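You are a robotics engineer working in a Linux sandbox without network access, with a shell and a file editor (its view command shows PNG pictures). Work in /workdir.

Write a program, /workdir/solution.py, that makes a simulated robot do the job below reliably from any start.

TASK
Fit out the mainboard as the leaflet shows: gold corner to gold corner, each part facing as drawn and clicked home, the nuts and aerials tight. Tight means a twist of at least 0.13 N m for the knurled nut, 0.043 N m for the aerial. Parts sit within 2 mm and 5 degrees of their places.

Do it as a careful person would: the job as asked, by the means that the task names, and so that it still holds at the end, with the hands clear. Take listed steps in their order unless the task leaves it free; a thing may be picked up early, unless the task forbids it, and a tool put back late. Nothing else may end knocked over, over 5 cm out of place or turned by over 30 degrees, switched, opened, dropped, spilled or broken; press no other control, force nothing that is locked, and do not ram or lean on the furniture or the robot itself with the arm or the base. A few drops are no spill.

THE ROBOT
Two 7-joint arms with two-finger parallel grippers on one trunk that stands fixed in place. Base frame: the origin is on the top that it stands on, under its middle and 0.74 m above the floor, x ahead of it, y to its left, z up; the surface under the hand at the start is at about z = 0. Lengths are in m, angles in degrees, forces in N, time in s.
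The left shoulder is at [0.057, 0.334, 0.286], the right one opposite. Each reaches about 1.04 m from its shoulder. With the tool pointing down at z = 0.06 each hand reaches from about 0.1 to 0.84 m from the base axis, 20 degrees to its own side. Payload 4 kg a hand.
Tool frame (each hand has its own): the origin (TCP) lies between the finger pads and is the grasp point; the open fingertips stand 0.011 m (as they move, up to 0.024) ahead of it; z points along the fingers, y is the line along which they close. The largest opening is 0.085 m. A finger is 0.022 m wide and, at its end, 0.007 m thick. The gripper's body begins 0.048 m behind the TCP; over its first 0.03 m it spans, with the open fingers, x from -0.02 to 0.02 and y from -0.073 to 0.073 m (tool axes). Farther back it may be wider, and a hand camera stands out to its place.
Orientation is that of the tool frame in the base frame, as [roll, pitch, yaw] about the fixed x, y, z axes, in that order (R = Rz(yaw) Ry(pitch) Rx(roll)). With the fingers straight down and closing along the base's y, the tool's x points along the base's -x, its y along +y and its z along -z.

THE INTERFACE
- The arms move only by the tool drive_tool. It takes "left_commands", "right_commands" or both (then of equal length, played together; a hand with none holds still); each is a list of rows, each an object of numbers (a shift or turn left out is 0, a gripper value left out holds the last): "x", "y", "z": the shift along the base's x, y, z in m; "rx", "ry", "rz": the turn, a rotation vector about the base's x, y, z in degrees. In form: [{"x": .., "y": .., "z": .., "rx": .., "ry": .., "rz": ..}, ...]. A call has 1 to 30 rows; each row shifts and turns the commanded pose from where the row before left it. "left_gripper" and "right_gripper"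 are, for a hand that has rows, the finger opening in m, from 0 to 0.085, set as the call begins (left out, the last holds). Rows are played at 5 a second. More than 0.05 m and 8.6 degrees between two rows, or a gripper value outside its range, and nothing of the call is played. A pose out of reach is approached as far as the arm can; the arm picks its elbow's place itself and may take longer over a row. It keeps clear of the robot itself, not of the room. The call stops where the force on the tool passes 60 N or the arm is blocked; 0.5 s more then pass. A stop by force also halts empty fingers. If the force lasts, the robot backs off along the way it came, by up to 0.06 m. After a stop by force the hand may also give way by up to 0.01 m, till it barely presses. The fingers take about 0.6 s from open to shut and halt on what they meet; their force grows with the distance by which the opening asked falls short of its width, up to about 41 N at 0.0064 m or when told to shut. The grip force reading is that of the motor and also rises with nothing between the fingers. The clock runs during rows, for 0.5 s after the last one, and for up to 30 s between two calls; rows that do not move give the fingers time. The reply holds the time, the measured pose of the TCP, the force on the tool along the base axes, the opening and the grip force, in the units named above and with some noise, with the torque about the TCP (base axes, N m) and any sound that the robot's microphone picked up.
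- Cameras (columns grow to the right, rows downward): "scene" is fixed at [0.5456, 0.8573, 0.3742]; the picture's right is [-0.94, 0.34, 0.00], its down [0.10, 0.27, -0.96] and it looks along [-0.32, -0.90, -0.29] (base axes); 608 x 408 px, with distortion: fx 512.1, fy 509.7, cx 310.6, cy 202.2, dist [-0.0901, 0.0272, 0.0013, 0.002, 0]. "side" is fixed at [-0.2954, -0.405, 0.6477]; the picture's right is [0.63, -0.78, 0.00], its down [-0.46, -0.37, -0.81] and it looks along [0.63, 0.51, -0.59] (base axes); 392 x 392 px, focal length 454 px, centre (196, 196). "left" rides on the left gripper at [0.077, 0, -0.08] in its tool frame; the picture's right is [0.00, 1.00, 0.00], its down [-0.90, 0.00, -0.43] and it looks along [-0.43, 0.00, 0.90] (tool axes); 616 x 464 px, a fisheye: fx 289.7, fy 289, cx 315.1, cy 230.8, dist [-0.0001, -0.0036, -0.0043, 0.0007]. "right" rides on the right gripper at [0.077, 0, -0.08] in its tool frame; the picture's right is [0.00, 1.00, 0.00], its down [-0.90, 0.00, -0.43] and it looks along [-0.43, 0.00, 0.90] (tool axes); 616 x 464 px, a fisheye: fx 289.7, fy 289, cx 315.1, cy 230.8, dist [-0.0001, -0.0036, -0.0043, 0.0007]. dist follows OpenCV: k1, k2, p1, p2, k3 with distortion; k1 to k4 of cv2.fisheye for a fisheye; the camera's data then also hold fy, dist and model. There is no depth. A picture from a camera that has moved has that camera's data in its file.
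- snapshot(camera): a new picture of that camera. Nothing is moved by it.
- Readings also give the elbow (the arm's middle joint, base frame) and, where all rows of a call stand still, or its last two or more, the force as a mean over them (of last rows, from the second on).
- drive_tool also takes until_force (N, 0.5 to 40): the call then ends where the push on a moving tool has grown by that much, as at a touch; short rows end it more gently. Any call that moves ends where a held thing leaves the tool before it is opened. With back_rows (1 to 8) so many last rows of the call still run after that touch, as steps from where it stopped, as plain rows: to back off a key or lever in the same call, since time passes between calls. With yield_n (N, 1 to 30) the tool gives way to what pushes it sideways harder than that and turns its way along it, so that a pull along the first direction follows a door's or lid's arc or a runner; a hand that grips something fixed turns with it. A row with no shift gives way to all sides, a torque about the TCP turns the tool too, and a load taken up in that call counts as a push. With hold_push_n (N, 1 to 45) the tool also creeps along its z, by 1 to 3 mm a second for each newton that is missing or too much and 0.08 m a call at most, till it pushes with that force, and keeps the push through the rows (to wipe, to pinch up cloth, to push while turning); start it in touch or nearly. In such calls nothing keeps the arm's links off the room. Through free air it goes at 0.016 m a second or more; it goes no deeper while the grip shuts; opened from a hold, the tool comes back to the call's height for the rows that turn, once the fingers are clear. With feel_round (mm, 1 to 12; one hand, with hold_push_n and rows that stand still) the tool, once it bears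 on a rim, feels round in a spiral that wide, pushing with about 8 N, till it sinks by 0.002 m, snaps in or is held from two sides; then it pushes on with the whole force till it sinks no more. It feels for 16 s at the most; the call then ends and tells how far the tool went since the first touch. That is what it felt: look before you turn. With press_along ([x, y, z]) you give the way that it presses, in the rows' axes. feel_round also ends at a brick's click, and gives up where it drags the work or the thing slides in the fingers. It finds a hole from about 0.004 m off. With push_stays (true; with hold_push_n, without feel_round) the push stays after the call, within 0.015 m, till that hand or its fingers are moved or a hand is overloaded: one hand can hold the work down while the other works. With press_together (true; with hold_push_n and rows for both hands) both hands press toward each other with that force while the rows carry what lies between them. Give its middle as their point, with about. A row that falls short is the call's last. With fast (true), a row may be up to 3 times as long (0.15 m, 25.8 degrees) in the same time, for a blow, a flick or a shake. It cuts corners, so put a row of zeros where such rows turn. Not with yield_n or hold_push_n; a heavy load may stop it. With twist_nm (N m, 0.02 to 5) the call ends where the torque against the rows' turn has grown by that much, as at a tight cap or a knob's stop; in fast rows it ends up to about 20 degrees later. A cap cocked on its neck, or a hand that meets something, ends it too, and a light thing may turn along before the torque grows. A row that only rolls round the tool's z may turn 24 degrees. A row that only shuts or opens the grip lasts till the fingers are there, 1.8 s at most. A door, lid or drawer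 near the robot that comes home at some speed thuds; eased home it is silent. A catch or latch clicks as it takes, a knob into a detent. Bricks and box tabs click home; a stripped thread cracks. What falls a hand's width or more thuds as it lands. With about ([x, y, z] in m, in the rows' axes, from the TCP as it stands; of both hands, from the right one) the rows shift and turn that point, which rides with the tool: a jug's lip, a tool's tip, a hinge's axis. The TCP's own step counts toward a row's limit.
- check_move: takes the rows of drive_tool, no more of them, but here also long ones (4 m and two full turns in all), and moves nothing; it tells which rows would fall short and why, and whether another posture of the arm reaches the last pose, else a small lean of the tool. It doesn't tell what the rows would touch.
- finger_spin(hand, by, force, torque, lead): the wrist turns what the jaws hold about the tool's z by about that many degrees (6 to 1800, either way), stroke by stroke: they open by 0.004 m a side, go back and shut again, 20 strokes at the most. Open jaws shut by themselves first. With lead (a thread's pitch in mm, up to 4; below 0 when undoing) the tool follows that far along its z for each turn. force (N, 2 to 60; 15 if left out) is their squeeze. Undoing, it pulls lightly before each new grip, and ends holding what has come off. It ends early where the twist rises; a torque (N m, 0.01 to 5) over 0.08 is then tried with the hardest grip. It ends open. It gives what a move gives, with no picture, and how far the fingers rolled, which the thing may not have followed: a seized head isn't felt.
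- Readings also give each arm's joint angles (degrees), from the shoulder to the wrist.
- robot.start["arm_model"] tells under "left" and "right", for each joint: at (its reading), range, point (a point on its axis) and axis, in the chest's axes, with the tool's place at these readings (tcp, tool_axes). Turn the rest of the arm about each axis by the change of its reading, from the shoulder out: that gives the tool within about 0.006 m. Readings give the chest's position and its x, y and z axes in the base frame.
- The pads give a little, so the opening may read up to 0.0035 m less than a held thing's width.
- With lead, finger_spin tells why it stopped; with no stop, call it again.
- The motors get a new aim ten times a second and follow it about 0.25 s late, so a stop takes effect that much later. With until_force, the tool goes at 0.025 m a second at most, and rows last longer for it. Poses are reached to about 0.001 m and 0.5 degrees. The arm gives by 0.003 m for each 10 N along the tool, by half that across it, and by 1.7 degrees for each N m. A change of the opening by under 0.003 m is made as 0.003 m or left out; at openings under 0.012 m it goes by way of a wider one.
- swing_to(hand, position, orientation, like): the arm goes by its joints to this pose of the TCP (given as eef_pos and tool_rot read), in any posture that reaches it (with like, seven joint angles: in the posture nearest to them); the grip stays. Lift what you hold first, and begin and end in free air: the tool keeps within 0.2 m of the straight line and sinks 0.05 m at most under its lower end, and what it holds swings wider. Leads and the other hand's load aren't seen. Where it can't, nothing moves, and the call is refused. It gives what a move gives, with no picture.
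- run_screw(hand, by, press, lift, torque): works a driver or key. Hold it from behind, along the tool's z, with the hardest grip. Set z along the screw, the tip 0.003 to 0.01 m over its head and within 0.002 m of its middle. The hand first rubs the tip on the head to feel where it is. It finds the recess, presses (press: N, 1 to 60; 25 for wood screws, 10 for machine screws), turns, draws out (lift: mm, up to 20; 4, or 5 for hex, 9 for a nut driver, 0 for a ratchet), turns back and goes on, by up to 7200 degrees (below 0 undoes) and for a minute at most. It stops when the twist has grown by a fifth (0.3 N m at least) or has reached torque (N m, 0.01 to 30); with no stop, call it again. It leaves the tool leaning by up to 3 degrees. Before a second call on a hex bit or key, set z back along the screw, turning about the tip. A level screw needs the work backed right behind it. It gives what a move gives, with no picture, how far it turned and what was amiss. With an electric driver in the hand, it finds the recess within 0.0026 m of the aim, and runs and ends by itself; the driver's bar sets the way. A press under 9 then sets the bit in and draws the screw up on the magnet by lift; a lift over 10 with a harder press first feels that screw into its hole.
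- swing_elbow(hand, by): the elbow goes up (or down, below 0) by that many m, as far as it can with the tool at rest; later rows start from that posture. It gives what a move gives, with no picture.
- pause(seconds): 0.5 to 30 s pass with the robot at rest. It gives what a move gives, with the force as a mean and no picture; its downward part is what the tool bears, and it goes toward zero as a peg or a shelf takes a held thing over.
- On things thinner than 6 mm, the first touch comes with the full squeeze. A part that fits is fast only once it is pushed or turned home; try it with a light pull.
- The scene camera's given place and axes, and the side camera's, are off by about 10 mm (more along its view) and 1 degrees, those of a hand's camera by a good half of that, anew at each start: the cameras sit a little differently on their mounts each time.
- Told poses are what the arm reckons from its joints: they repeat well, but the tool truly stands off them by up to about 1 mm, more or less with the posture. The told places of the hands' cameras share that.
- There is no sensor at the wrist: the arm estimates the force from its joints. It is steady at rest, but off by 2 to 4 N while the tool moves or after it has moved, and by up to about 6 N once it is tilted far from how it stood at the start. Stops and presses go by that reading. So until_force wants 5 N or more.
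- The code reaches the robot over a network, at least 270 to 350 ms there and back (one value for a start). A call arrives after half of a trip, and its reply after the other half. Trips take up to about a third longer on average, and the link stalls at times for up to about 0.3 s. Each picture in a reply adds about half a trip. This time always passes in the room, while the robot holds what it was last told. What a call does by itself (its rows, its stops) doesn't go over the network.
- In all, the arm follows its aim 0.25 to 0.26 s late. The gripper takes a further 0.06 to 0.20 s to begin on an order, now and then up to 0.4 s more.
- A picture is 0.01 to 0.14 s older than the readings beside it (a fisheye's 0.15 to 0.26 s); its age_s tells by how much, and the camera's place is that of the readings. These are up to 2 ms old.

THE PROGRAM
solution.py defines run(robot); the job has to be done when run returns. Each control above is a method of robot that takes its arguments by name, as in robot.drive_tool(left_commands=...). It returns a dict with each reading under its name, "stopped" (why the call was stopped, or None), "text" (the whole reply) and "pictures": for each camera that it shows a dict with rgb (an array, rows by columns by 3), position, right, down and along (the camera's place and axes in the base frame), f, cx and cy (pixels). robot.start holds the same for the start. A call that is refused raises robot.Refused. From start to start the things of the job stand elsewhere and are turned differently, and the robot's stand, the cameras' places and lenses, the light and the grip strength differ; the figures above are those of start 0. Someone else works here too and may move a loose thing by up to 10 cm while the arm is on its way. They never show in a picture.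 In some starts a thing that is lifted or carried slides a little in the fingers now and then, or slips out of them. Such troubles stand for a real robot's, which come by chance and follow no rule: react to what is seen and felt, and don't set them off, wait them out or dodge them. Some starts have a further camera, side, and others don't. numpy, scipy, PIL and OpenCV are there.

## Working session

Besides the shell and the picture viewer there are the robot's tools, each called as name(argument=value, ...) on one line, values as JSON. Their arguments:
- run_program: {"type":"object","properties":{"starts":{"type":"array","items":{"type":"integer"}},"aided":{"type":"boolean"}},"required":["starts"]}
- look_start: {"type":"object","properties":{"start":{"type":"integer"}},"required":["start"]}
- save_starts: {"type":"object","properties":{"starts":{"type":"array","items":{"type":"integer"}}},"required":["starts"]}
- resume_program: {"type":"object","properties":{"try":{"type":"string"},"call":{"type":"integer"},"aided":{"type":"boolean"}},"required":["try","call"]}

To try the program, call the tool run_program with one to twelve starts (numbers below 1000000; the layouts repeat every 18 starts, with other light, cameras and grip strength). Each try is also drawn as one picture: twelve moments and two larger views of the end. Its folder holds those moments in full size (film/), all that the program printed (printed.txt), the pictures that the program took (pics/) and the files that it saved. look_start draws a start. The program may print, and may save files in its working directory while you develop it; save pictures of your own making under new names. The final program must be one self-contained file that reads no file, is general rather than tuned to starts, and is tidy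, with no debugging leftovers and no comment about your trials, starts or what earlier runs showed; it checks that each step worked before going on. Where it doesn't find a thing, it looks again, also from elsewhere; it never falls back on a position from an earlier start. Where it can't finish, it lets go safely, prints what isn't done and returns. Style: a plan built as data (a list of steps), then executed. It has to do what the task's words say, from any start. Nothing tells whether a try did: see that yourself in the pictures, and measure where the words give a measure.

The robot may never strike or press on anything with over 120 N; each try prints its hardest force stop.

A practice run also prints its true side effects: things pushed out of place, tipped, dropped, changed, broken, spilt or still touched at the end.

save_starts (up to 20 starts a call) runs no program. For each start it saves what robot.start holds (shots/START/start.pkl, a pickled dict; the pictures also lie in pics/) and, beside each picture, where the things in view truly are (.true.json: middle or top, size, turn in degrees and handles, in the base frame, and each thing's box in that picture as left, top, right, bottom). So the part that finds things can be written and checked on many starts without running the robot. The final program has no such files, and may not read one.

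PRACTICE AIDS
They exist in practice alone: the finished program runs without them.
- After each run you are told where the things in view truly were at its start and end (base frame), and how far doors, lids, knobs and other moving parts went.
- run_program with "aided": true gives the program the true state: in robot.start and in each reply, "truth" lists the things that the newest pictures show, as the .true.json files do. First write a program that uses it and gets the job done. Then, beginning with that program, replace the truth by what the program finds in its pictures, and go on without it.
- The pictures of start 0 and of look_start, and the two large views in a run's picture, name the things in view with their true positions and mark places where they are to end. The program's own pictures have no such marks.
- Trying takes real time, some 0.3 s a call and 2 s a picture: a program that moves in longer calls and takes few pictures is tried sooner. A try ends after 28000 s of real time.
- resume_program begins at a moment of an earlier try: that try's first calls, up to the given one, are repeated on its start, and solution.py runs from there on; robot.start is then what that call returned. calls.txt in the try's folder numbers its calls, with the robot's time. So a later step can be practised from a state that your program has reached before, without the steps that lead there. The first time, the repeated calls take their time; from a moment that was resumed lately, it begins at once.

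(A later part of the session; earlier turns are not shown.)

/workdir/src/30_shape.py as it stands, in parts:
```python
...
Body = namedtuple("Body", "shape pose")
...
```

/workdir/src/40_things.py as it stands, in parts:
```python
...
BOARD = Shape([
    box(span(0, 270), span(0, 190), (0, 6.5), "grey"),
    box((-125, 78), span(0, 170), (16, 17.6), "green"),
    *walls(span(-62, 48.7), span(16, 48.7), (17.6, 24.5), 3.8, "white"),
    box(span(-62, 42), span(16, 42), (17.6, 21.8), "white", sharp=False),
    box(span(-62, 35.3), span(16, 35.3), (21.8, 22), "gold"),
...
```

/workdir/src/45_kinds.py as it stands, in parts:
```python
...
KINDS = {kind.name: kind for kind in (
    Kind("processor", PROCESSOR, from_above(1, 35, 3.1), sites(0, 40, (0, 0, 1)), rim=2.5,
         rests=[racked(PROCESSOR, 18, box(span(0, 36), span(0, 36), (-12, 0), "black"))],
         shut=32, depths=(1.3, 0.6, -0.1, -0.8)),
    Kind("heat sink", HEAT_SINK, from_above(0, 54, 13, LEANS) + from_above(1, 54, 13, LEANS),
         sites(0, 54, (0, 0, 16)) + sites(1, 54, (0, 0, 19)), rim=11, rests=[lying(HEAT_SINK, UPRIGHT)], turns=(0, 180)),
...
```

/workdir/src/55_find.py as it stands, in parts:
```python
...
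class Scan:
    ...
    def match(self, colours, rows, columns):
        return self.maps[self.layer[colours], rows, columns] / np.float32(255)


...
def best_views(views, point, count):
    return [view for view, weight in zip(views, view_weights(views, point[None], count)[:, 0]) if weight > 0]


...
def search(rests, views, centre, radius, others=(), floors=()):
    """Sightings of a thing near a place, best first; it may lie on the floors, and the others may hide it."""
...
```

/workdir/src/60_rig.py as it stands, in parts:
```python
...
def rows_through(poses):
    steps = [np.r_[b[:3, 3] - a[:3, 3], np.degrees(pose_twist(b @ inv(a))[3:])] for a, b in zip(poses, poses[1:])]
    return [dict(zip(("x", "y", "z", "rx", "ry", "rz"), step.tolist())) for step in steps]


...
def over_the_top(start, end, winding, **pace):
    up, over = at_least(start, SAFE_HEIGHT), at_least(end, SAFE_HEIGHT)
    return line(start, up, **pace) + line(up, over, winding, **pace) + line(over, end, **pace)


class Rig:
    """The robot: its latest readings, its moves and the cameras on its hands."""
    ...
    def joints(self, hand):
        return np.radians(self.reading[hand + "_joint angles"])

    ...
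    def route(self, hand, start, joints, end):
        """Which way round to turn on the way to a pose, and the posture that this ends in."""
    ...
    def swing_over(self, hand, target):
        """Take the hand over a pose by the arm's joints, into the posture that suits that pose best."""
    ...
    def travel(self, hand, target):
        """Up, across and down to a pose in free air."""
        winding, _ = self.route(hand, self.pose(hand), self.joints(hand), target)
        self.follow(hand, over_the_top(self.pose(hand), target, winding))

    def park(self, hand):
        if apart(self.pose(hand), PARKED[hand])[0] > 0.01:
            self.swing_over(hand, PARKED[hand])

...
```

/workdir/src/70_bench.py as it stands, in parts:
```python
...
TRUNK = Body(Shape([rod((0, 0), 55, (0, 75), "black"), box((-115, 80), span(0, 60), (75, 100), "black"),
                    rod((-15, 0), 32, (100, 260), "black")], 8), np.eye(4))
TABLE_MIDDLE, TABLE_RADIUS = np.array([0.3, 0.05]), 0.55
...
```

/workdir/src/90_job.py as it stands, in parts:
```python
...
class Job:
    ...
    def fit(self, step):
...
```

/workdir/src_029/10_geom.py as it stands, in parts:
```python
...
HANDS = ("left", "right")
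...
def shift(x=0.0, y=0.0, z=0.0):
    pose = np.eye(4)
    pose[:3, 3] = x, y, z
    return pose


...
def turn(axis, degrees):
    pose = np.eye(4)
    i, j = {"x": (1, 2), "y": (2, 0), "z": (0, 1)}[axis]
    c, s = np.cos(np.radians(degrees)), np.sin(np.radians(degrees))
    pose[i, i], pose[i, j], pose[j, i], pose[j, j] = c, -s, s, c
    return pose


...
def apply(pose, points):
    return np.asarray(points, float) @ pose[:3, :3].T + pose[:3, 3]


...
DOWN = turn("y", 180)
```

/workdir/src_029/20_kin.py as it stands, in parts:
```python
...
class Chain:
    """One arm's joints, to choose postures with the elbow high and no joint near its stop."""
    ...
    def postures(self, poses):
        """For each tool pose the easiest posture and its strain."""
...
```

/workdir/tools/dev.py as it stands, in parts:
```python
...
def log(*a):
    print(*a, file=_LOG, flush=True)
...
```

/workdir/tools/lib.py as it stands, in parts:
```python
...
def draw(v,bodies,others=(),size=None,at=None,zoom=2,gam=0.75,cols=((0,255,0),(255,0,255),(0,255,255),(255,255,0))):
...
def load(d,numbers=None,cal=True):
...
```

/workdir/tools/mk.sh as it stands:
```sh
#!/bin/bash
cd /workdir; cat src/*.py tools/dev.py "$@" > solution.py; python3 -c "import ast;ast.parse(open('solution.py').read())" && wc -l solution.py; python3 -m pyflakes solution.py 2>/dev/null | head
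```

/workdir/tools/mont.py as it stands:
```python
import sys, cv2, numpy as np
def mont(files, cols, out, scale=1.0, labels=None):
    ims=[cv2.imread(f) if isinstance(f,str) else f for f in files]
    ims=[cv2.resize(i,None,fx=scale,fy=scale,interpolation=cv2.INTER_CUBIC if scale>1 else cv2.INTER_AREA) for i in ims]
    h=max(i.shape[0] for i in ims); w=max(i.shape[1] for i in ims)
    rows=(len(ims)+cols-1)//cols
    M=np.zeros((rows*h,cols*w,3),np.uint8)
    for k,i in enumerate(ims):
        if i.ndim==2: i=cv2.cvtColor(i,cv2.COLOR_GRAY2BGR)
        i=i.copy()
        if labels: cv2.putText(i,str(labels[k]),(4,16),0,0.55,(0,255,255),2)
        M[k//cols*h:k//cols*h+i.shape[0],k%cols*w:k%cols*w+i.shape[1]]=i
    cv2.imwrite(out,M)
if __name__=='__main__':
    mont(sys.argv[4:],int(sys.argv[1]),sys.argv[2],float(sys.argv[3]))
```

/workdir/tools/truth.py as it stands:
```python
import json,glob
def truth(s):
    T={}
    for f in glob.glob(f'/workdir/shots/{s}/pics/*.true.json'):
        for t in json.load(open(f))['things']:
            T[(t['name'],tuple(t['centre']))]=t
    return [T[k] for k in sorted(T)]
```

```bash
cd /workdir && grep -n '' runs/031_start12/log.txt | sed -n '/PICK knurled nut 9.8 3.7/,/TROUBLE/p' | head -30 | cut -c1-260; grep -v '^    \|^  look\|^BOARD\|^FIT held\|^AGAIN' runs/031_start12/log.txt | cut -c1-160 | sed -n '75,130p' | grep -v "^PICK.*left"; python3 -c "
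import cv2,numpy as np
a=cv2.imread('shots/12/pics/000_scene.png'); import glob; print(glob.glob('shots/12/pics/*'))
"; ls runs/031_start12/film | head -20
```

```text
278:PICK knurled nut 9.8 3.7 left 29 [ 0.07 -0.22  0.03] [ 0.25 -0.05 -0.97] pass
279:    792 drive r n6  p[308.6 -50.9 329.7] q[ 42  16   2  85 -10  90 -42] Fz-0.1 w64.5 
280:    796 swing r n0  p[ 299.6 -560.2  359.7] q[-11   2  35  95  -1  83   6] Fz-1.9 w64.5 
281:PICK knurled nut 9.8 3.7 left 29 [ 0.07 -0.22  0.03] [ 0.25 -0.05 -0.97] pass
282:PICK knurled nut 10.0 4.0 left 29 [ 0.04 -0.23  0.03] [-0.03 -0.26 -0.97] pass
283:    806 swing l n0  p[  42.3 -234.6  330. ] q[ 124   31   58   75  -32   74 -152] Fz-1.3 w85.2 
284:PICK knurled nut 10.0 4.0 left 29 [ 0.04 -0.23  0.03] [-0.03 -0.26 -0.97] pass
285:PICK knurled nut 10.3 3.5 left 29 [ 0.04 -0.23  0.03] [-0.03 -0.26 -0.97] pass
286:PICK knurled nut 10.3 3.5 left 29 [ 0.04 -0.23  0.03] [-0.03 -0.26 -0.97] pass
287:PICK knurled nut 10.5 3.7 left 29 [ 0.07 -0.22  0.03] [ 0.25 -0.05 -0.97] pass
288:PICK knurled nut 10.5 3.7 left 29 [ 0.07 -0.22  0.03] [ 0.25 -0.05 -0.97] pass
289:PICK knurled nut 10.5 3.0 left 29 [ 0.08 -0.22  0.03] [ 0. -0. -1.] pass
290:PICK knurled nut 10.5 3.0 left 29 [ 0.08 -0.22  0.03] [-0. -0. -1.] pass
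291:TROUBLE no hand can take it
877:PICK knurled nut 9.8 3.7 left 29 [ 0.07 -0.22  0.03] [ 0.25 -0.05 -0.97] pass
878:    2708 drive l n4  p[ 143.  -193.6  210.1] q[  90   34   16   78  -10   69 -103] Fz-0.4 w85.2 
879:PICK knurled nut 9.8 3.7 left 29 [ 0.07 -0.22  0.03] [ 0.25 -0.05 -0.97] pass
880:PICK knurled nut 10.5 3.7 left 29 [ 0.07 -0.22  0.03] [ 0.25 -0.05 -0.97] pass
881:PICK knurled nut 10.5 3.7 left 29 [ 0.07 -0.22  0.03] [ 0.25 -0.05 -0.97] pass
882:PICK knurled nut 10.5 3.0 left 29 [ 0.08 -0.22  0.03] [-0. -0. -1.] pass
883:PICK knurled nut 10.5 3.0 left 29 [ 0.08 -0.22  0.03] [-0.  0. -1.] pass
884:PICK knurled nut 10.7 3.0 left 29 [ 0.08 -0.22  0.03] [-0.  0. -1.] pass
885:PICK knurled nut 10.7 3.0 left 29 [ 0.08 -0.22  0.03] [-0. -0. -1.] pass
886:PICK knurled nut 12.1 3.9 left 29 [ 0.08 -0.22  0.03] [-0.25  0.05 -0.97] pass
887:PICK knurled nut 12.1 3.9 left 29 [ 0.08 -0.22  0.03] [-0.25  0.05 -0.97] pass
888:TROUBLE no hand can take it
GAP 1.2
GAP 1.1
GAP 1.0
FIT home [ 0.08 -0.18  0.14  0.4  -0.88  0.01] knurled nut v84 s0.50 o0.33 c0.75 at [235. -47.  48.] err [-0.3 -0.1  1.1] yaw 112 tilt 1/0
STEP Step(kind='knurled nut', seat=(-62, 74, 33), action='screw', amount=0.18)
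TROUBLE no hand can take it
FIND knurled nut v[91, 92] guess 0.51 close 0.53 o0.29 c0.79 at [  88. -223.    9.] err [-0.2  0.  -0.9] yaw 121 tilt 89/90
FOUND knurled nut 7s at [  88. -223.    9.] err [-0.2  0.2 -0.8] yaw -179 tilt 90/90
TROUBLE no hand can take it
FIND knurled nut v[99, 100] guess 0.51 close 0.54 o0.30 c0.80 at [  88. -223.    9.] err [-0.2  0.1 -0.7] yaw -89 tilt 90/90
FOUND knurled nut 7s at [  88. -223.    9.] err [-0.1  0.1 -0.8] yaw 1 tilt 90/90
TROUBLE no hand can take it
FIND knurled nut v[107, 108] guess 0.49 close 0.53 o0.29 c0.78 at [  88. -223.    9.] err [-0.1  0.2 -0.8] yaw 91 tilt 90/90
FOUND knurled nut 7s at [  88. -223.    9.] err [-0.1  0.3 -0.8] yaw -180 tilt 90/90
TROUBLE no hand can take it
FIND knurled nut v[115, 116] guess 0.51 close 0.55 o0.31 c0.80 at [  88. -223.   10.] err [-0.1  0.1 -0.5] yaw -90 tilt 90/90
['shots/12/pics/000_scene.png', 'shots/12/pics/000_left.json', 'shots/12/pics/000_left.png', 'shots/12/pics/000_side.true.json', 'shots/12/pics/000_scene.json', 'shots/12/pics/000_scene.true.json', 'shots/12/pics/000_right.true.json', 'shots/12/pics/000_right.png', 'shots/12/pics/000_left.true.json', 'shots/12/pics/000_side.json', 'shots/12/pics/000_right.json', 'shots/12/pics/000_side.png']
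00_0s.png
01_61s.png
02_126s.png
03_211s.png
04_361s.png
05_567s.png
06_887s.png
07_1103s.png
08_1365s.png
09_1779s.png
10_2328s.png
11_2720s.png
```

View /workdir/runs/031_start12/film.png

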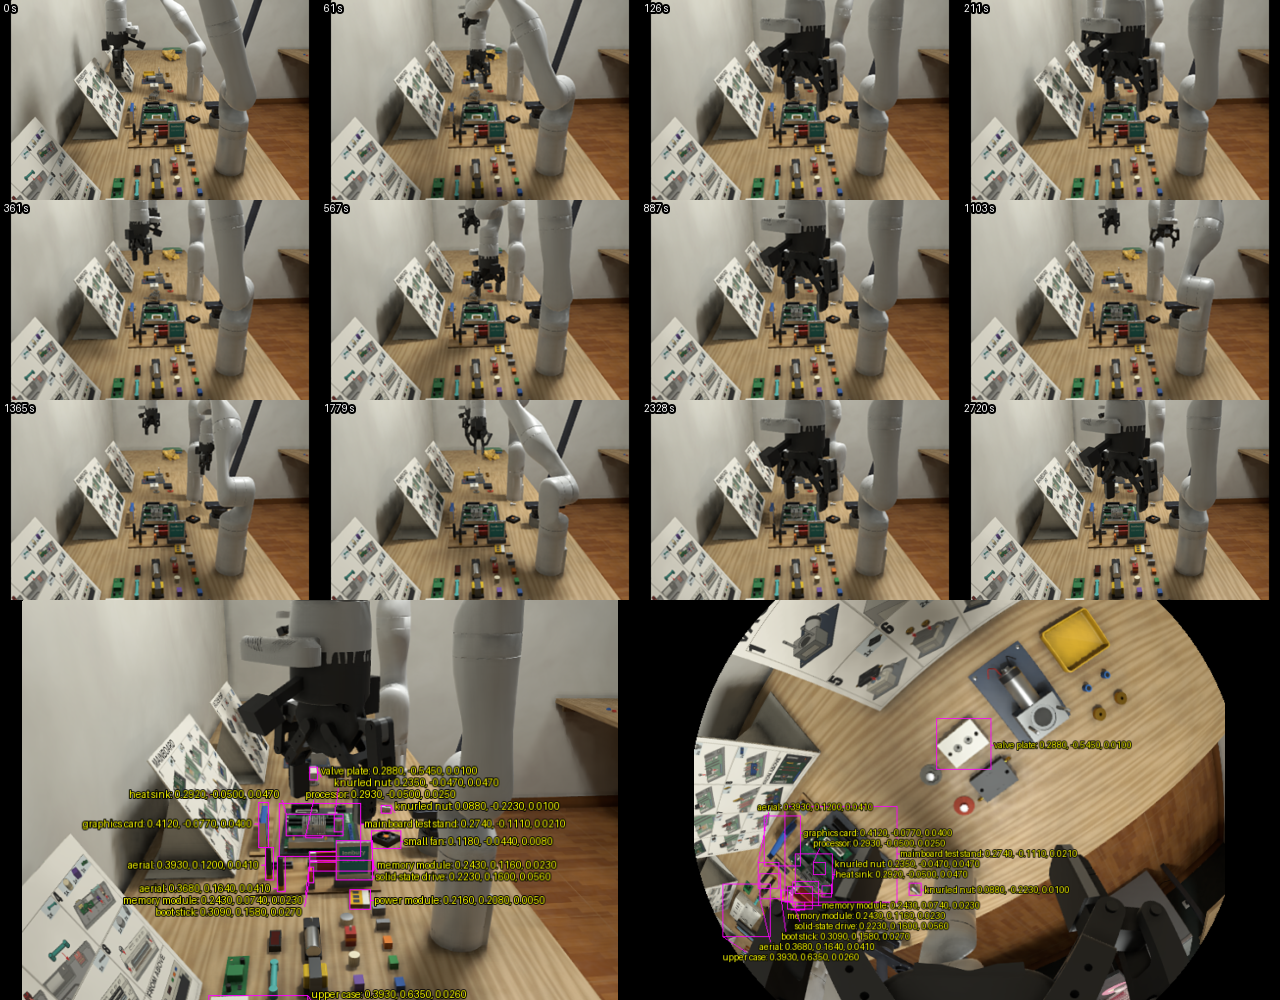

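```bash
cd /workdir && grep -n '' runs/031_start12/log.txt | grep -B12 -A6 'FIT hover knurled' | cut -c1-200; cat > tmp/x1.py <<'EOF'


def run(robot):
    rig = Rig(robot)
    rig.park("right")
    for hand in ("left", "right"):
        if hand == "right":
            rig.park("left")
        for (x, y) in ((0.088, -0.223), (0.04, -0.251), (0.15, -0.3)):
            start = shift(0.25, -0.15, 0.25) @ turn("z", 120 if hand == "left" else 180) @ DOWN
            rig.swing_over(hand, start); rig.travel(hand, start)
            for lean, toward in [(0, 0)] + [(l, t) for l in (20, 40) for t in (0, 45, 90, 135, -45)]:
                row = []
                for yaw in range(0, 360, 45):
                    pose = shift(x, y, 0.025) @ turn("z", toward) @ turn("y", lean) @ turn("z", yaw - toward) @ DOWN
                    st = rig.chains[hand].postures(pose)[1][0]
                    winding, _ = rig.route(hand, rig.pose(hand), rig.joints(hand), pose)
                    poses = [rig.pose(hand)] + over_the_top(rig.pose(hand), pose, winding, step=0.6, angle=80)
                    text = robot.check_move(**{hand + "_commands": rows_through(poses)})["text"]
                    row.append(f"{'ok' if 'fall short' not in text else '--'}{min(st, 99):3.0f}")
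                    if yaw in (0, 180) and lean < 30 and toward == 0: log("   T", hand, x, yaw, lean, text[:420].replace("\n", " "))
                log(hand, x, y, lean, toward, " ".join(row))
EOF
bash tools/mk.sh tmp/x1.py
```

```text
458:    1403 swing l n0  p[  42.6 -234.7  330. ] q[ 122   31   56   74  -32   75 -151] Fz-0.6 w85.2 
459:PICK knurled nut 10.0 3.9 left 29 [ 0.04 -0.23  0.03] [-0.03 -0.26 -0.97] pass
460:PICK knurled nut 10.3 3.5 left 29 [ 0.04 -0.23  0.03] [-0.03 -0.26 -0.97] pass
461:PICK knurled nut 10.3 3.5 left 29 [ 0.04 -0.23  0.03] [-0.03 -0.26 -0.97] pass
462:PICK knurled nut 10.6 3.8 left 29 [ 0.07 -0.22  0.03] [ 0.25 -0.05 -0.97] pass
463:PICK knurled nut 10.6 3.8 left 29 [ 0.07 -0.22  0.03] [ 0.25 -0.05 -0.97] pass
464:PICK knurled nut 10.6 3.1 left 29 [ 0.08 -0.22  0.03] [-0.  0. -1.] pass
465:PICK knurled nut 10.6 4.4 left 29 [ 0.04 -0.23  0.03] [-0.06 -0.5  -0.87] pass
466:    1408 swing l n0  p[  43.6 -228.8  329.7] q[ 138   24   70   94  -43   54 -139] Fz-0.6 w85.2 
467:    1410 drive l n1 {'left_gripper': 0.029} p[  43.6 -229.   329.5] q[ 138   24   70   94  -43   54 -139] Fz-0.6 w29.7 
468:    1412 drive l n8  p[  46.9 -204.    71.6] q[ 116   41   39  120 -105   28  -76] Fz0.3 w29.7 
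469:  look 79 left
470:FIT hover knurled nut v79 s0.49 o0.28 c0.86 at [  41. -251.   10.] err [ 0.7  0.3 -0.3] yaw 9 tilt 90/90
471:    1416 drive l n2  p[  45.4 -213.3   56.4] q[ 112   42   33  118 -108   25  -72] Fz-1.6 w29.7 
472:    1417 drive l n2  p[  45.4 -213.2   55.1] q[ 112   43   34  119 -110   26  -70] Fz-0.2 w29.7 
473:    1419 drive l n2  p[  46.3 -213.3   56.4] q[ 112   42   33  118 -108   25  -72] Fz-0.7 w29.7 
474:    1420 drive l n2  p[  45.3 -214.3   56.1] q[ 112   42   33  118 -108   25  -72] Fz-1.3 w29.7 
475:    1422 drive l n3 {'until_force': 8} p[  43.9 -228.7   26.9] q[ 108   46   26  116 -118   23  -63] Fz-2.5 w29.7 
476:    1424 drive l n2  p[  43.5 -229.6   28.4] q[ 108   46   26  116 -117   23  -63] Fz-2.8 w29.7 
2024 solution.py
```

run_program(starts=[12])

```text
start 12: the program ran to its end; ended at 249 s after 545 calls; force stops 0; side effects: none; picture: runs/032_start12/film.png
truly, at the start (base frame, m): mainboard test stand middle [0.274, -0.111, 0.021], turned -93.0 degrees; processor middle [0.418, -0.181, 0.021], turned -90.0 degrees; heat sink middle [0.294, -0.329, 0.019], turned -110.0 degrees; memory module middle [0.243, 0.074, 0.023], turned -90.0 degrees; memory module middle [0.243, 0.116, 0.023], turned -90.0 degrees; graphics card middle [0.412, -0.077, 0.04], turned -90.0 degrees; power module middle [0.216, 0.208, 0.005], turned -67.0 degrees; solid-state drive middle [0.223, 0.16, 0.056], turned -90.0 degrees; boot stick middle [0.309, 0.158, 0.027], turned -90.0 degrees; small fan middle [0.118, -0.044, 0.008], turned 42.0 degrees; knurled nut middle [0.04, -0.251, 0.01], turned 83.0 degrees; aerial middle [0.393, 0.12, 0.041], turned -90.0 degrees; knurled nut middle [0.088, -0.223, 0.01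], turned 169.0 degrees; aerial middle [0.368, 0.164, 0.041], turned -90.0 degrees; mainboard leaflet middle [0.561, -0.107, 0.133], turned -90.0 degrees; display module middle [0.376, 0.33, 0.007], turned -90.0 degrees
truly, at the end (base frame, m): mainboard test stand middle [0.274, -0.111, 0.021], turned -93.0 degrees; processor middle [0.418, -0.181, 0.021], turned -90.0 degrees; heat sink middle [0.294, -0.329, 0.019], turned -110.0 degrees; memory module middle [0.243, 0.074, 0.023], turned -90.0 degrees; memory module middle [0.243, 0.116, 0.023], turned -90.0 degrees; graphics card middle [0.412, -0.077, 0.04], turned -90.0 degrees; power module middle [0.216, 0.208, 0.005], turned -67.0 degrees; solid-state drive middle [0.223, 0.16, 0.056], turned -90.0 degrees; boot stick middle [0.309, 0.158, 0.027], turned -90.0 degrees; small fan middle [0.118, -0.044, 0.008], turned 42.0 degrees; knurled nut middle [0.04, -0.251, 0.01], turned 83.0 degrees; aerial middle [0.393, 0.12, 0.041], turned -90.0 degrees; knurled nut middle [0.088, -0.223, 0.01], turned 169.0 degrees; aerial middle [0.368, 0.164, 0.041], turned -90.0 degrees; mainboard leaflet middle [0.561, -0.107, 0.133], turned -90.0 degrees; upper case middle [0.393, 0.635, 0.026], turned -90.0 degrees
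```

```bash
cd /workdir && grep -v '^    [0-9]' runs/032_start12/log.txt | cut -c1-400 | awk '/^   T/{if(n++%3==0)print; next}{print}'; grep -n '' runs/031_start12/log.txt | sed -n '476,500p' | cut -c1-220
```

```text
   T left 0.088 0 0 left hand would fall short: row 3, 4 (row 3: the arm would meet the other arm; short by 0.02 m and 14.0 degrees; no clear posture reaches the last pose from here; it does with the tool turned by [-30.0, 0.0, 0.0] degrees about the base axes)
left 0.088 -0.223 0 0 --  3 --  3 --  3 --  3 --  3 --  3 --  4 --  3
   T left 0.088 180 20 left hand would fall short: row 3, 4 (row 3: the arm would meet the other arm; short by 0.033 m and 11.0 degrees; no clear posture reaches the last pose from here; it does with the tool turned by [-14.0, 0.0, 5.0] degrees about the base axes)
left 0.088 -0.223 20 0 --  3 --  3 --  3 --  3 --  3 --  3 ok  3 --  3
left 0.088 -0.223 20 45 --  2 --  2 --  2 --  2 --  2 ok  2 ok  3 --  2
left 0.088 -0.223 20 90 --  2 ok  2 --  2 ok  2 --  2 ok  2 ok  2 --  2
left 0.088 -0.223 20 135 --  2 --  2 --  2 --  2 --  2 ok  2 --  3 --  2
left 0.088 -0.223 20 -45 --  3 --  3 --  3 --  3 --  3 --  3 --  4 --  3
left 0.088 -0.223 40 0 --  3 --  3 ok  3 --  3 --  3 ok  3 ok  3 --  3
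left 0.088 -0.223 40 45 ok  3 ok  3 ok  2 ok  2 ok  2 ok  2 ok  2 ok  3
left 0.088 -0.223 40 90 ok  2 ok  2 ok  3 ok  3 ok  3 ok  2 ok  2 ok  2
left 0.088 -0.223 40 135 --  2 --  2 ok  2 ok  3 --  3 --  2 --  2 --  2
left 0.088 -0.223 40 -45 --  5 --  5 --  5 --  5 --  5 --  5 --  8 --  6
left 0.04 -0.251 0 0 --  3 --  3 --  3 --  3 --  3 --  3 --  4 --  3
   T left 0.04 0 20 left hand would fall short: row 3, 4 (row 3: the arm would meet the other arm; short by 0.082 m and 42.0 degrees; no clear posture reaches the last pose from here)
left 0.04 -0.251 20 0 --  3 --  3 --  3 --  3 --  3 --  3 --  4 --  3
left 0.04 -0.251 20 45 --  2 --  2 --  2 --  2 --  2 --  2 --  3 --  3
left 0.04 -0.251 20 90 --  2 --  2 --  2 --  2 --  2 --  2 --  3 --  2
left 0.04 -0.251 20 135 --  2 --  2 --  2 --  2 --  2 --  3 --  3 --  2
left 0.04 -0.251 20 -45 --  3 --  3 --  3 --  3 --  3 --  4 --  5 --  4
left 0.04 -0.251 40 0 --  3 --  3 --  3 --  3 --  3 --  3 --  4 --  4
left 0.04 -0.251 40 45 --  3 --  3 --  2 --  2 --  2 --  2 ok  2 --  3
left 0.04 -0.251 40 90 --  3 --  3 --  3 --  2 --  2 --  2 --  2 --  2
left 0.04 -0.251 40 135 --  2 --  2 --  2 --  3 --  3 --  3 --  2 --  2
left 0.04 -0.251 40 -45 -- 10 -- 10 -- 10 -- 10 -- 10 -- 10 -- 99 -- 10
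   T left 0.15 180 0 left hand would fall short: row 2, 3 (row 2: the arm would meet the other arm; short by 0.027 m and 9.0 degrees; no clear posture reaches the last pose from here; it does with the tool turned by [-11.0, 11.0, 0.0] degrees about the base axes)
left 0.15 -0.3 0 0 --  3 --  3 --  3 --  3 --  3 --  3 --  5 --  3
left 0.15 -0.3 20 0 --  3 --  3 --  3 --  3 ok  3 ok  3 --  4 --  4
left 0.15 -0.3 20 45 --  3 --  3 --  3 --  3 ok  3 ok  3 --  3 --  3
left 0.15 -0.3 20 90 --  3 --  3 --  3 --  3 --  3 --  3 --  3 --  3
left 0.15 -0.3 20 135 --  3 --  3 --  3 --  3 --  3 --  3 --  4 --  3
left 0.15 -0.3 20 -45 --  6 --  6 --  6 --  6 --  6 --  6 --  8 --  6
left 0.15 -0.3 40 0 ok  4 ok  4 --  4 --  4 ok  4 ok  4 --  5 --  5
left 0.15 -0.3 40 45 ok  3 ok  3 --  3 --  3 ok  3 ok  3 --  3 --  3
left 0.15 -0.3 40 90 --  3 --  3 --  3 --  3 --  3 --  3 --  3 --  3
left 0.15 -0.3 40 135 --  3 --  3 --  3 --  3 --  3 --  4 --  3 --  3
left 0.15 -0.3 40 -45 -- 99 -- 99 -- 99 -- 99 -- 99 -- 99 -- 99 -- 99
   T right 0.088 0 0 right hand would fall short: row 4, 5 (row 4: the arm would meet the robot's body; short by 0.023 m and 22.0 degrees; no clear posture reaches the last pose from here; it does with the tool turned by [-30.0, 0.0, 0.0] degrees about the base axes)
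right 0.088 -0.223 0 0 -- 99 -- 99 -- 99 -- 99 -- 99 -- 99 -- 99 -- 99
   T right 0.088 180 20 right hand would fall short: row 2, 3 (row 2: the arm would meet the robot's body; short by 0.02 m and 2.0 degrees; no clear posture reaches the last pose from here; it does with the tool turned by [-10.0, 11.0, 4.0] degrees about the base axes)
right 0.088 -0.223 20 0 -- 99 -- 99 -- 99 -- 99 -- 99 -- 99 -- 99 -- 99
right 0.088 -0.223 20 45 -- 99 -- 99 -- 99 -- 99 -- 99 -- 99 -- 99 -- 99
right 0.088 -0.223 20 90 -- 99 -- 99 -- 99 -- 99 -- 99 -- 99 -- 99 -- 99
right 0.088 -0.223 20 135 -- 99 -- 99 -- 99 -- 99 -- 99 -- 99 -- 99 -- 99
right 0.088 -0.223 20 -45 -- 99 -- 99 -- 99 -- 99 -- 99 -- 99 -- 99 -- 99
right 0.088 -0.223 40 0 -- 99 ok 99 ok 99 -- 99 -- 99 ok 99 ok 99 -- 99
right 0.088 -0.223 40 45 ok  1 ok  1 ok  2 ok  2 ok  1 ok  1 ok  1 ok  1
right 0.088 -0.223 40 90 ok  2 --  2 ok  3 ok  2 ok  2 ok  2 ok  2 ok  2
right 0.088 -0.223 40 135 ok  3 ok  3 --  3 ok  3 ok  3 ok  3 ok  3 ok  3
right 0.088 -0.223 40 -45 -- 99 -- 99 -- 99 -- 99 -- 99 -- 99 -- 99 -- 99
right 0.04 -0.251 0 0 -- 99 -- 99 -- 99 -- 99 -- 99 -- 99 -- 99 -- 99
   T right 0.04 0 20 right hand would fall short: row 4, 5 (row 4: the arm would meet the robot's body; short by 0.076 m and 58.0 degrees; no clear posture reaches the last pose from here)
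right 0.04 -0.251 20 0 -- 99 -- 99 -- 99 -- 99 -- 99 -- 99 -- 99 -- 99
right 0.04 -0.251 20 45 -- 99 -- 99 -- 99 -- 99 -- 99 -- 99 -- 99 -- 99
right 0.04 -0.251 20 90 -- 99 -- 99 -- 99 -- 99 -- 99 -- 99 -- 99 -- 99
right 0.04 -0.251 20 135 -- 99 -- 99 -- 99 -- 99 -- 99 -- 99 -- 99 -- 99
right 0.04 -0.251 20 -45 -- 99 -- 99 -- 99 -- 99 -- 99 -- 99 -- 99 -- 99
right 0.04 -0.251 40 0 -- 99 -- 99 -- 99 -- 99 -- 99 -- 99 -- 99 -- 99
right 0.04 -0.251 40 45 -- 99 -- 99 -- 99 -- 99 -- 99 -- 99 ok 99 ok 99
right 0.04 -0.251 40 90 --  3 --  3 ok  4 ok  3 --  3 --  3 ok  3 ok  3
right 0.04 -0.251 40 135 --  2 --  3 --  3 --  3 --  2 --  2 ok  2 ok  2
right 0.04 -0.251 40 -45 -- 99 -- 99 -- 99 -- 99 -- 99 -- 99 -- 99 -- 99
   T right 0.15 180 0 right hand would fall short: row 2, 3 (row 2: the arm would meet the robot's body; short by 0.01 m and 0.0 degrees; no clear posture reaches the last pose from here; it does with the tool turned by [-21.0, 21.0, 0.0] degrees about the base axes)
right 0.15 -0.3 0 0 -- 99 -- 99 -- 99 -- 99 -- 99 -- 99 -- 99 -- 99
right 0.15 -0.3 20 0 -- 99 -- 99 -- 99 -- 99 -- 99 -- 99 -- 99 -- 99
right 0.15 -0.3 20 45 -- 99 -- 99 -- 99 -- 99 -- 99 -- 99 -- 99 -- 99
right 0.15 -0.3 20 90 -- 99 -- 99 -- 99 -- 99 -- 99 -- 99 -- 99 -- 99
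right 0.15 -0.3 20 135 -- 99 -- 99 -- 99 -- 99 -- 99 -- 99 -- 99 -- 99
right 0.15 -0.3 20 -45 -- 99 -- 99 -- 99 -- 99 -- 99 -- 99 -- 99 -- 99
right 0.15 -0.3 40 0 ok  2 ok  1 --  1 --  1 ok  1 ok  1 --  1 --  1
right 0.15 -0.3 40 45 ok  1 ok  2 --  2 --  1 ok  1 ok  1 --  1 --  1
right 0.15 -0.3 40 90 ok 99 -- 99 -- 99 -- 99 ok 99 ok 99 -- 99 -- 99
right 0.15 -0.3 40 135 -- 99 -- 99 -- 99 -- 99 -- 99 -- 99 -- 99 -- 99
right 0.15 -0.3 40 -45 --  5 ok  3 --  2 --  2 ok  2 ok  2 --  2 --  2
476:    1424 drive l n2  p[  43.5 -229.6   28.4] q[ 108   46   26  116 -117   23  -63] Fz-2.8 w29.7 
477:    1425 drive l n2  p[  43.1 -229.1   28.7] q[ 107   46   25  115 -115   22  -64] Fz-2.2 w29.7 
478:    1426 drive l n2  p[  44.4 -229.6   27.5] q[ 107   46   25  115 -115   22  -64] Fz-1.8 w29.7 
479:    1427 drive l n2  p[  43.1 -229.4   28.5] q[ 107   46   25  115 -116   22  -64] Fz-2.0 w29.7 
480:    1429 drive l n1 {'left_gripper': 0.0} p[  43.  -229.2   28.2] q[ 107   46   26  116 -117   23  -63] Fz-1.5 w12.9 
481:    1431 drive l n6  p[  43.3 -229.1   58.7] q[ 104   41   21  115 -108   18  -71] Fz-1.9 w12.9 
482:MEETING 1.2 [0.41 0.06 0.1 ] [ 0.    0.87 -0.5 ] [ 0.   -0.87 -0.5 ]
483:CARRY 37 [0] [ 6.87  6.87  6.87  6.81  9.12 11.21 11.13 13.89 14.61 11.57]
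484:    1440 drive l n30  p[362.7  43.1 140.8] q[ 37  42  43 134 -89  82 -14] Fz-1.9 w12.9 
485:    1442 drive l n7  p[407.3  80.1 115.1] q[ 25  52  40 127 -88  91  -8] Fz-2.3 w12.9 
486:    1444 drive r n1 {'right_gripper': 0.032} p[ 299.8 -559.7  360. ] q[-12   2  33  95  -1  83   6] Fz-1.9 w31.5 
487:    1452 swing r n0  p[407.8 -75.8 330.3] q[  30   17   41  117  -70   84 -138] Fz-4.0 w31.5 
488:    1454 drive r n4  p[408.1 -75.6 183.3] q[  23   39   36  126  -82   84 -109] Fz-3.2 w31.5 
489:    1455 drive r n2  p[407.7 -14.3 148.5] q[  30   43   31  126  -93   79 -108] Fz-2.3 w31.5 
490:  look 80 right
491:  look 81 left
492:FIT held 0.50 [0.5  0.4  0.42 0.25 0.21 0.12 0.12] d[-0.46  0.04 -0.14 -0.01 -0.12 -0.01] knurled nut v81 s0.46 o0.25 c0.82 at [407.  52. 110.] err [-0.6  0.1 -0.1] yaw 90 tilt 60/60
493:FIT taker [0.35 0.11 0.03] knurled nut v80 s0.53 o0.34 c0.81 at [408.  52. 110.] err [-0.3  0.2 -0. ] yaw 90 tilt 60/60
494:    1460 drive r n2  p[407.2   0.9 139.9] q[  31   44   29  126  -95   78 -107] Fz-4.1 w31.5 
495:    1462 drive r n2  p[408.5   0.8 139.6] q[  31   45   30  125  -95   79 -108] Fz-3.1 w31.5 
496:    1463 drive r n2  p[408.5   0.9 139.9] q[  31   45   30  125  -95   79 -108] Fz-3.1 w31.5 
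497:    1464 drive r n2  p[407.3   1.  140.2] q[  32   44   30  126  -96   78 -107] Fz-3.8 w31.5 
498:    1467 drive r n3 {'until_force': 8} p[407.5  28.4 123.6] q[  34   47   28  124 -100   77 -108] Fz-4.0 w31.5 
499:    1468 drive r n1 {'right_gripper': 0.0} p[407.5  28.4 123.6] q[  34   47   28  124 -100   77 -107] Fz-3.6 w20.1 
500:    1469 drive l n1 {'left_gripper': 0.023} p[407.3  80.1 114.9] q[ 25  52  40 127 -88  91  -8] Fz-1.5 w23.1 
```

```bash
cd /workdir && cat > tmp/q1.py <<'EOF'
exec(open('/workdir/tools/lib.py').read())
import re
st=pickle.load(open('shots/12/start.pkl','rb')); ch={h:Chain(st,h) for h in HANDS}
print(ch['right'].points, ch['right'].axes[0])
D=[]
for l in open('runs/032_start12/log.txt'):
    m=re.match(r'(left|right) (\S+) (\S+) (\S+) (\S+) (.*)',l)
    if not m: continue
    oks=re.findall(r'(ok|--)\s*(\d+)',m[6]); x,y,lean,to=map(float,m.groups()[1:5])
    for (ok,s),yaw in zip(oks,range(0,360,45)):
        if int(s)<99: D.append((m[1],shift(x,y,0.025)@turn('z',to)@turn('y',lean)@turn('z',yaw-to)@DOWN,ok=='ok'))
c=ch['right'].points[1][:2]
P=np.array([d[1] for d in D]); ok=np.array([d[2] for d in D]); print(len(ok),ok.sum())
def dist(p): return np.linalg.norm((P[:,:3,:3]@np.array(p)+P[:,:3,3])[:,:2]-c,axis=1)
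for p in [(0,0,-.0),(0,0,-.06),(0,0,-.1),(0,0,-.15),(0,0,-.2),(0,0,-.28),(.077,0,-.08),(.077,0,-.2),(-.06,0,-.2),(0,.06,-.06),(0,-.06,-.06),(0,.06,-.2),(0,-.06,-.2)]:
    d=dist(p); print(p,'min ok',np.sort(d[ok])[:3].round(3)*1000, 'n bad below',(d[~ok]<d[ok].min()).sum(),'of',(~ok).sum())
pts=[(0,0,-.1),(0,0,-.2),(.077,0,-.08),(0,.06,-.06),(0,-.06,-.06)]
M=np.min([dist(p)-dist(p)[ok].min() for p in pts],0)
for lo,hi in ((-1,0),(0,.01),(.01,.02),(.02,.03),(.03,.04),(.04,1)): k=(M>=lo)&(M<hi); print(lo,hi,k.sum(),ok[k].sum())
EOF
python3 tmp/q1.py
```

```text
[[ 0.06 -0.33  0.16]
 [ 0.06 -0.33  0.29]
 [ 0.15 -0.4   0.46]
 [ 0.24 -0.46  0.64]
 [ 0.4  -0.32  0.61]
 [ 0.48 -0.26  0.59]
 [ 0.48 -0.26  0.43]] [0. 0. 1.]
319 81
(0, 0, -0.0) min ok [85. 85. 85.] n bad below 0 of 238
(0, 0, -0.06) min ok [111. 118. 118.] n bad below 119 of 238
(0, 0, -0.1) min ok [129. 131. 131.] n bad below 127 of 238
(0, 0, -0.15) min ok [139. 147. 147.] n bad below 131 of 238
(0, 0, -0.2) min ok [149. 161. 164.] n bad below 124 of 238
(0, 0, -0.28) min ok [169. 183. 190.] n bad below 105 of 238
(0.077, 0, -0.08) min ok [78. 81. 89.] n bad below 54 of 238
(0.077, 0, -0.2) min ok [131. 151. 154.] n bad below 78 of 238
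(-0.06, 0, -0.2) min ok [110. 110. 112.] n bad below 54 of 238
(0, 0.06, -0.06) min ok [86. 93. 96.] n bad below 64 of 238
(0, -0.06, -0.06) min ok [ 86.  96. 104.] n bad below 63 of 238
(0, 0.06, -0.2) min ok [122. 141. 145.] n bad below 72 of 238
(0, -0.06, -0.2) min ok [120. 144. 153.] n bad below 67 of 238
-1 0 184 0
0 0.01 51 15
0.01 0.02 34 20
0.02 0.03 22 19
0.03 0.04 18 18
0.04 1 10 9
```

```bash
cd /workdir && grep '^FIND' runs/031_start11/log.txt | head -14 | cut -c1-160; cat > tmp/q2.py <<'EOF'
exec(open('/workdir/tools/lib.py').read())
d='runs/031_start11'; V=load(d,range(16)); L=pickle.load(open(sorted(glob.glob(d+'/lost*.pkl'))[0],'rb'))
last=load(d,[51,52,53,54]); 
m={v.hand:v.eye.mount for v in load(d,[20,21,22,23,24,25,26,27,28,29,30,31,32,33,34,35,36,37,38,39])}
for v in V: v.eye.mount=m[v.hand]
K=KINDS['power module']
t=time.time(); S=search(K.rests,V,TABLE_MIDDLE,TABLE_RADIUS,[Body(BOARD,L['board']),TRUNK]); print(time.time()-t)
for s in S[:8]: print(round(s.rank,2),round(s.fit.outline,2),round(s.fit.colour,2),apply(s.fit.pose,K.shape.middle)*1000, s.rest.holder is not None)
p=np.array([.289,.355,.005]); B=best_views(V,p,4); print([v.number for v in B])
cv2.imwrite('tmp/a.png',np.hstack([draw(v,[],size=100,at=p,zoom=3) for v in B]))
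EOF
python3 tmp/q2.py
```

```text
FIND graphics card v[16, 17] guess 0.58 close 0.61 o0.56 c0.84 at [462.  74.  39.] err [-0.2  0.6 -0.7] yaw -0 tilt 1/0
FIND processor v[18, 19] guess 0.48 close 0.53 o0.44 c0.66 at [468. -30.  20.] err [-0.4  0.8 -0.9] yaw 0 tilt 1/0
FIND heat sink v[20, 21] guess 0.65 close 0.64 o0.50 c0.88 at [ 327. -130.   19.] err [-0.3  0.5 -0.1] yaw 180 tilt 1/0
FIND fan v[22, 23] guess 0.67 close 0.75 o0.67 c0.85 at [ 438. -176.    6.] err [-0.4 -0.3 -1.5] yaw -90 tilt 0/0
FIND aerial v[24, 25] guess 0.46 close 0.49 o0.44 c0.57 at [417. 314.  41.] err [-1.   0.  -0.3] yaw 115 tilt 1/0
FIND aerial v[26, 27] guess 0.43 close 0.50 o0.44 c0.59 at [442. 270.  41.] err [-1.   0.1 -0.2] yaw 55 tilt 1/0
FIND memory module v[28, 29] guess 0.59 close 0.52 o0.49 c0.66 at [292. 266.  22.] err [-0.6 -0.3 -1.1] yaw -0 tilt 2/2
FIND memory module v[30, 31] guess 0.44 close 0.61 o0.58 c0.71 at [292. 224.  22.] err [-0.9  0.1 -0.9] yaw -0 tilt 2/2
FIND boot stick v[32, 33] guess 0.53 close 0.53 o0.47 c0.67 at [358. 308.  26.] err [-0.9  0.2 -0.5] yaw 179 tilt 1/2
FIND drive v[34, 35] guess 0.56 close 0.57 o0.49 c0.71 at [272. 310.  56.] err [-0.7  0.1 -0.2] yaw 0 tilt 0/0
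FIND knurled nut v[36, 37] guess 0.55 close 0.56 o0.40 c0.80 at [ 244. -127.    9.] err [-0.3 -0.1 -0.9] yaw 166 tilt 90/90
FIND knurled nut v[38, 39] guess 0.55 close 0.50 o0.31 c0.76 at [ 226. -228.    9.] err [-0.7 -0.2 -0.6] yaw 16 tilt 90/90
FIND knurled nut v[55, 56] guess 0.51 close 0.53 o0.31 c0.78 at [ 257. -153.    8.] err [ 0.1  0.  -0.8] yaw -68 tilt 81/78
FIND fan v[76, 77] guess 0.66 close 0.68 o0.61 c0.73 at [395. -99.   6.] err [-0.4  0.4 -2. ] yaw 0 tilt 1/0
6.177927255630493
0.23 0.15 0.34 [ 500.05 -344.72    5.55] False
0.23 0.15 0.35 [ 338.24 -139.03    5.54] False
0.23 0.15 0.3 [314.94 -92.94  24.2 ] True
0.23 0.12 0.37 [378.08 591.82  24.73] True
0.22 0.17 0.32 [ 488.18 -437.38   24.46] True
0.22 0.17 0.3 [ 487.91 -345.61   24.3 ] True
0.22 0.15 0.32 [ 329.38 -141.39   24.43] True
0.22 0.13 0.28 [366.05 507.9    5.22] False
[1, 3, 7, 15]
```

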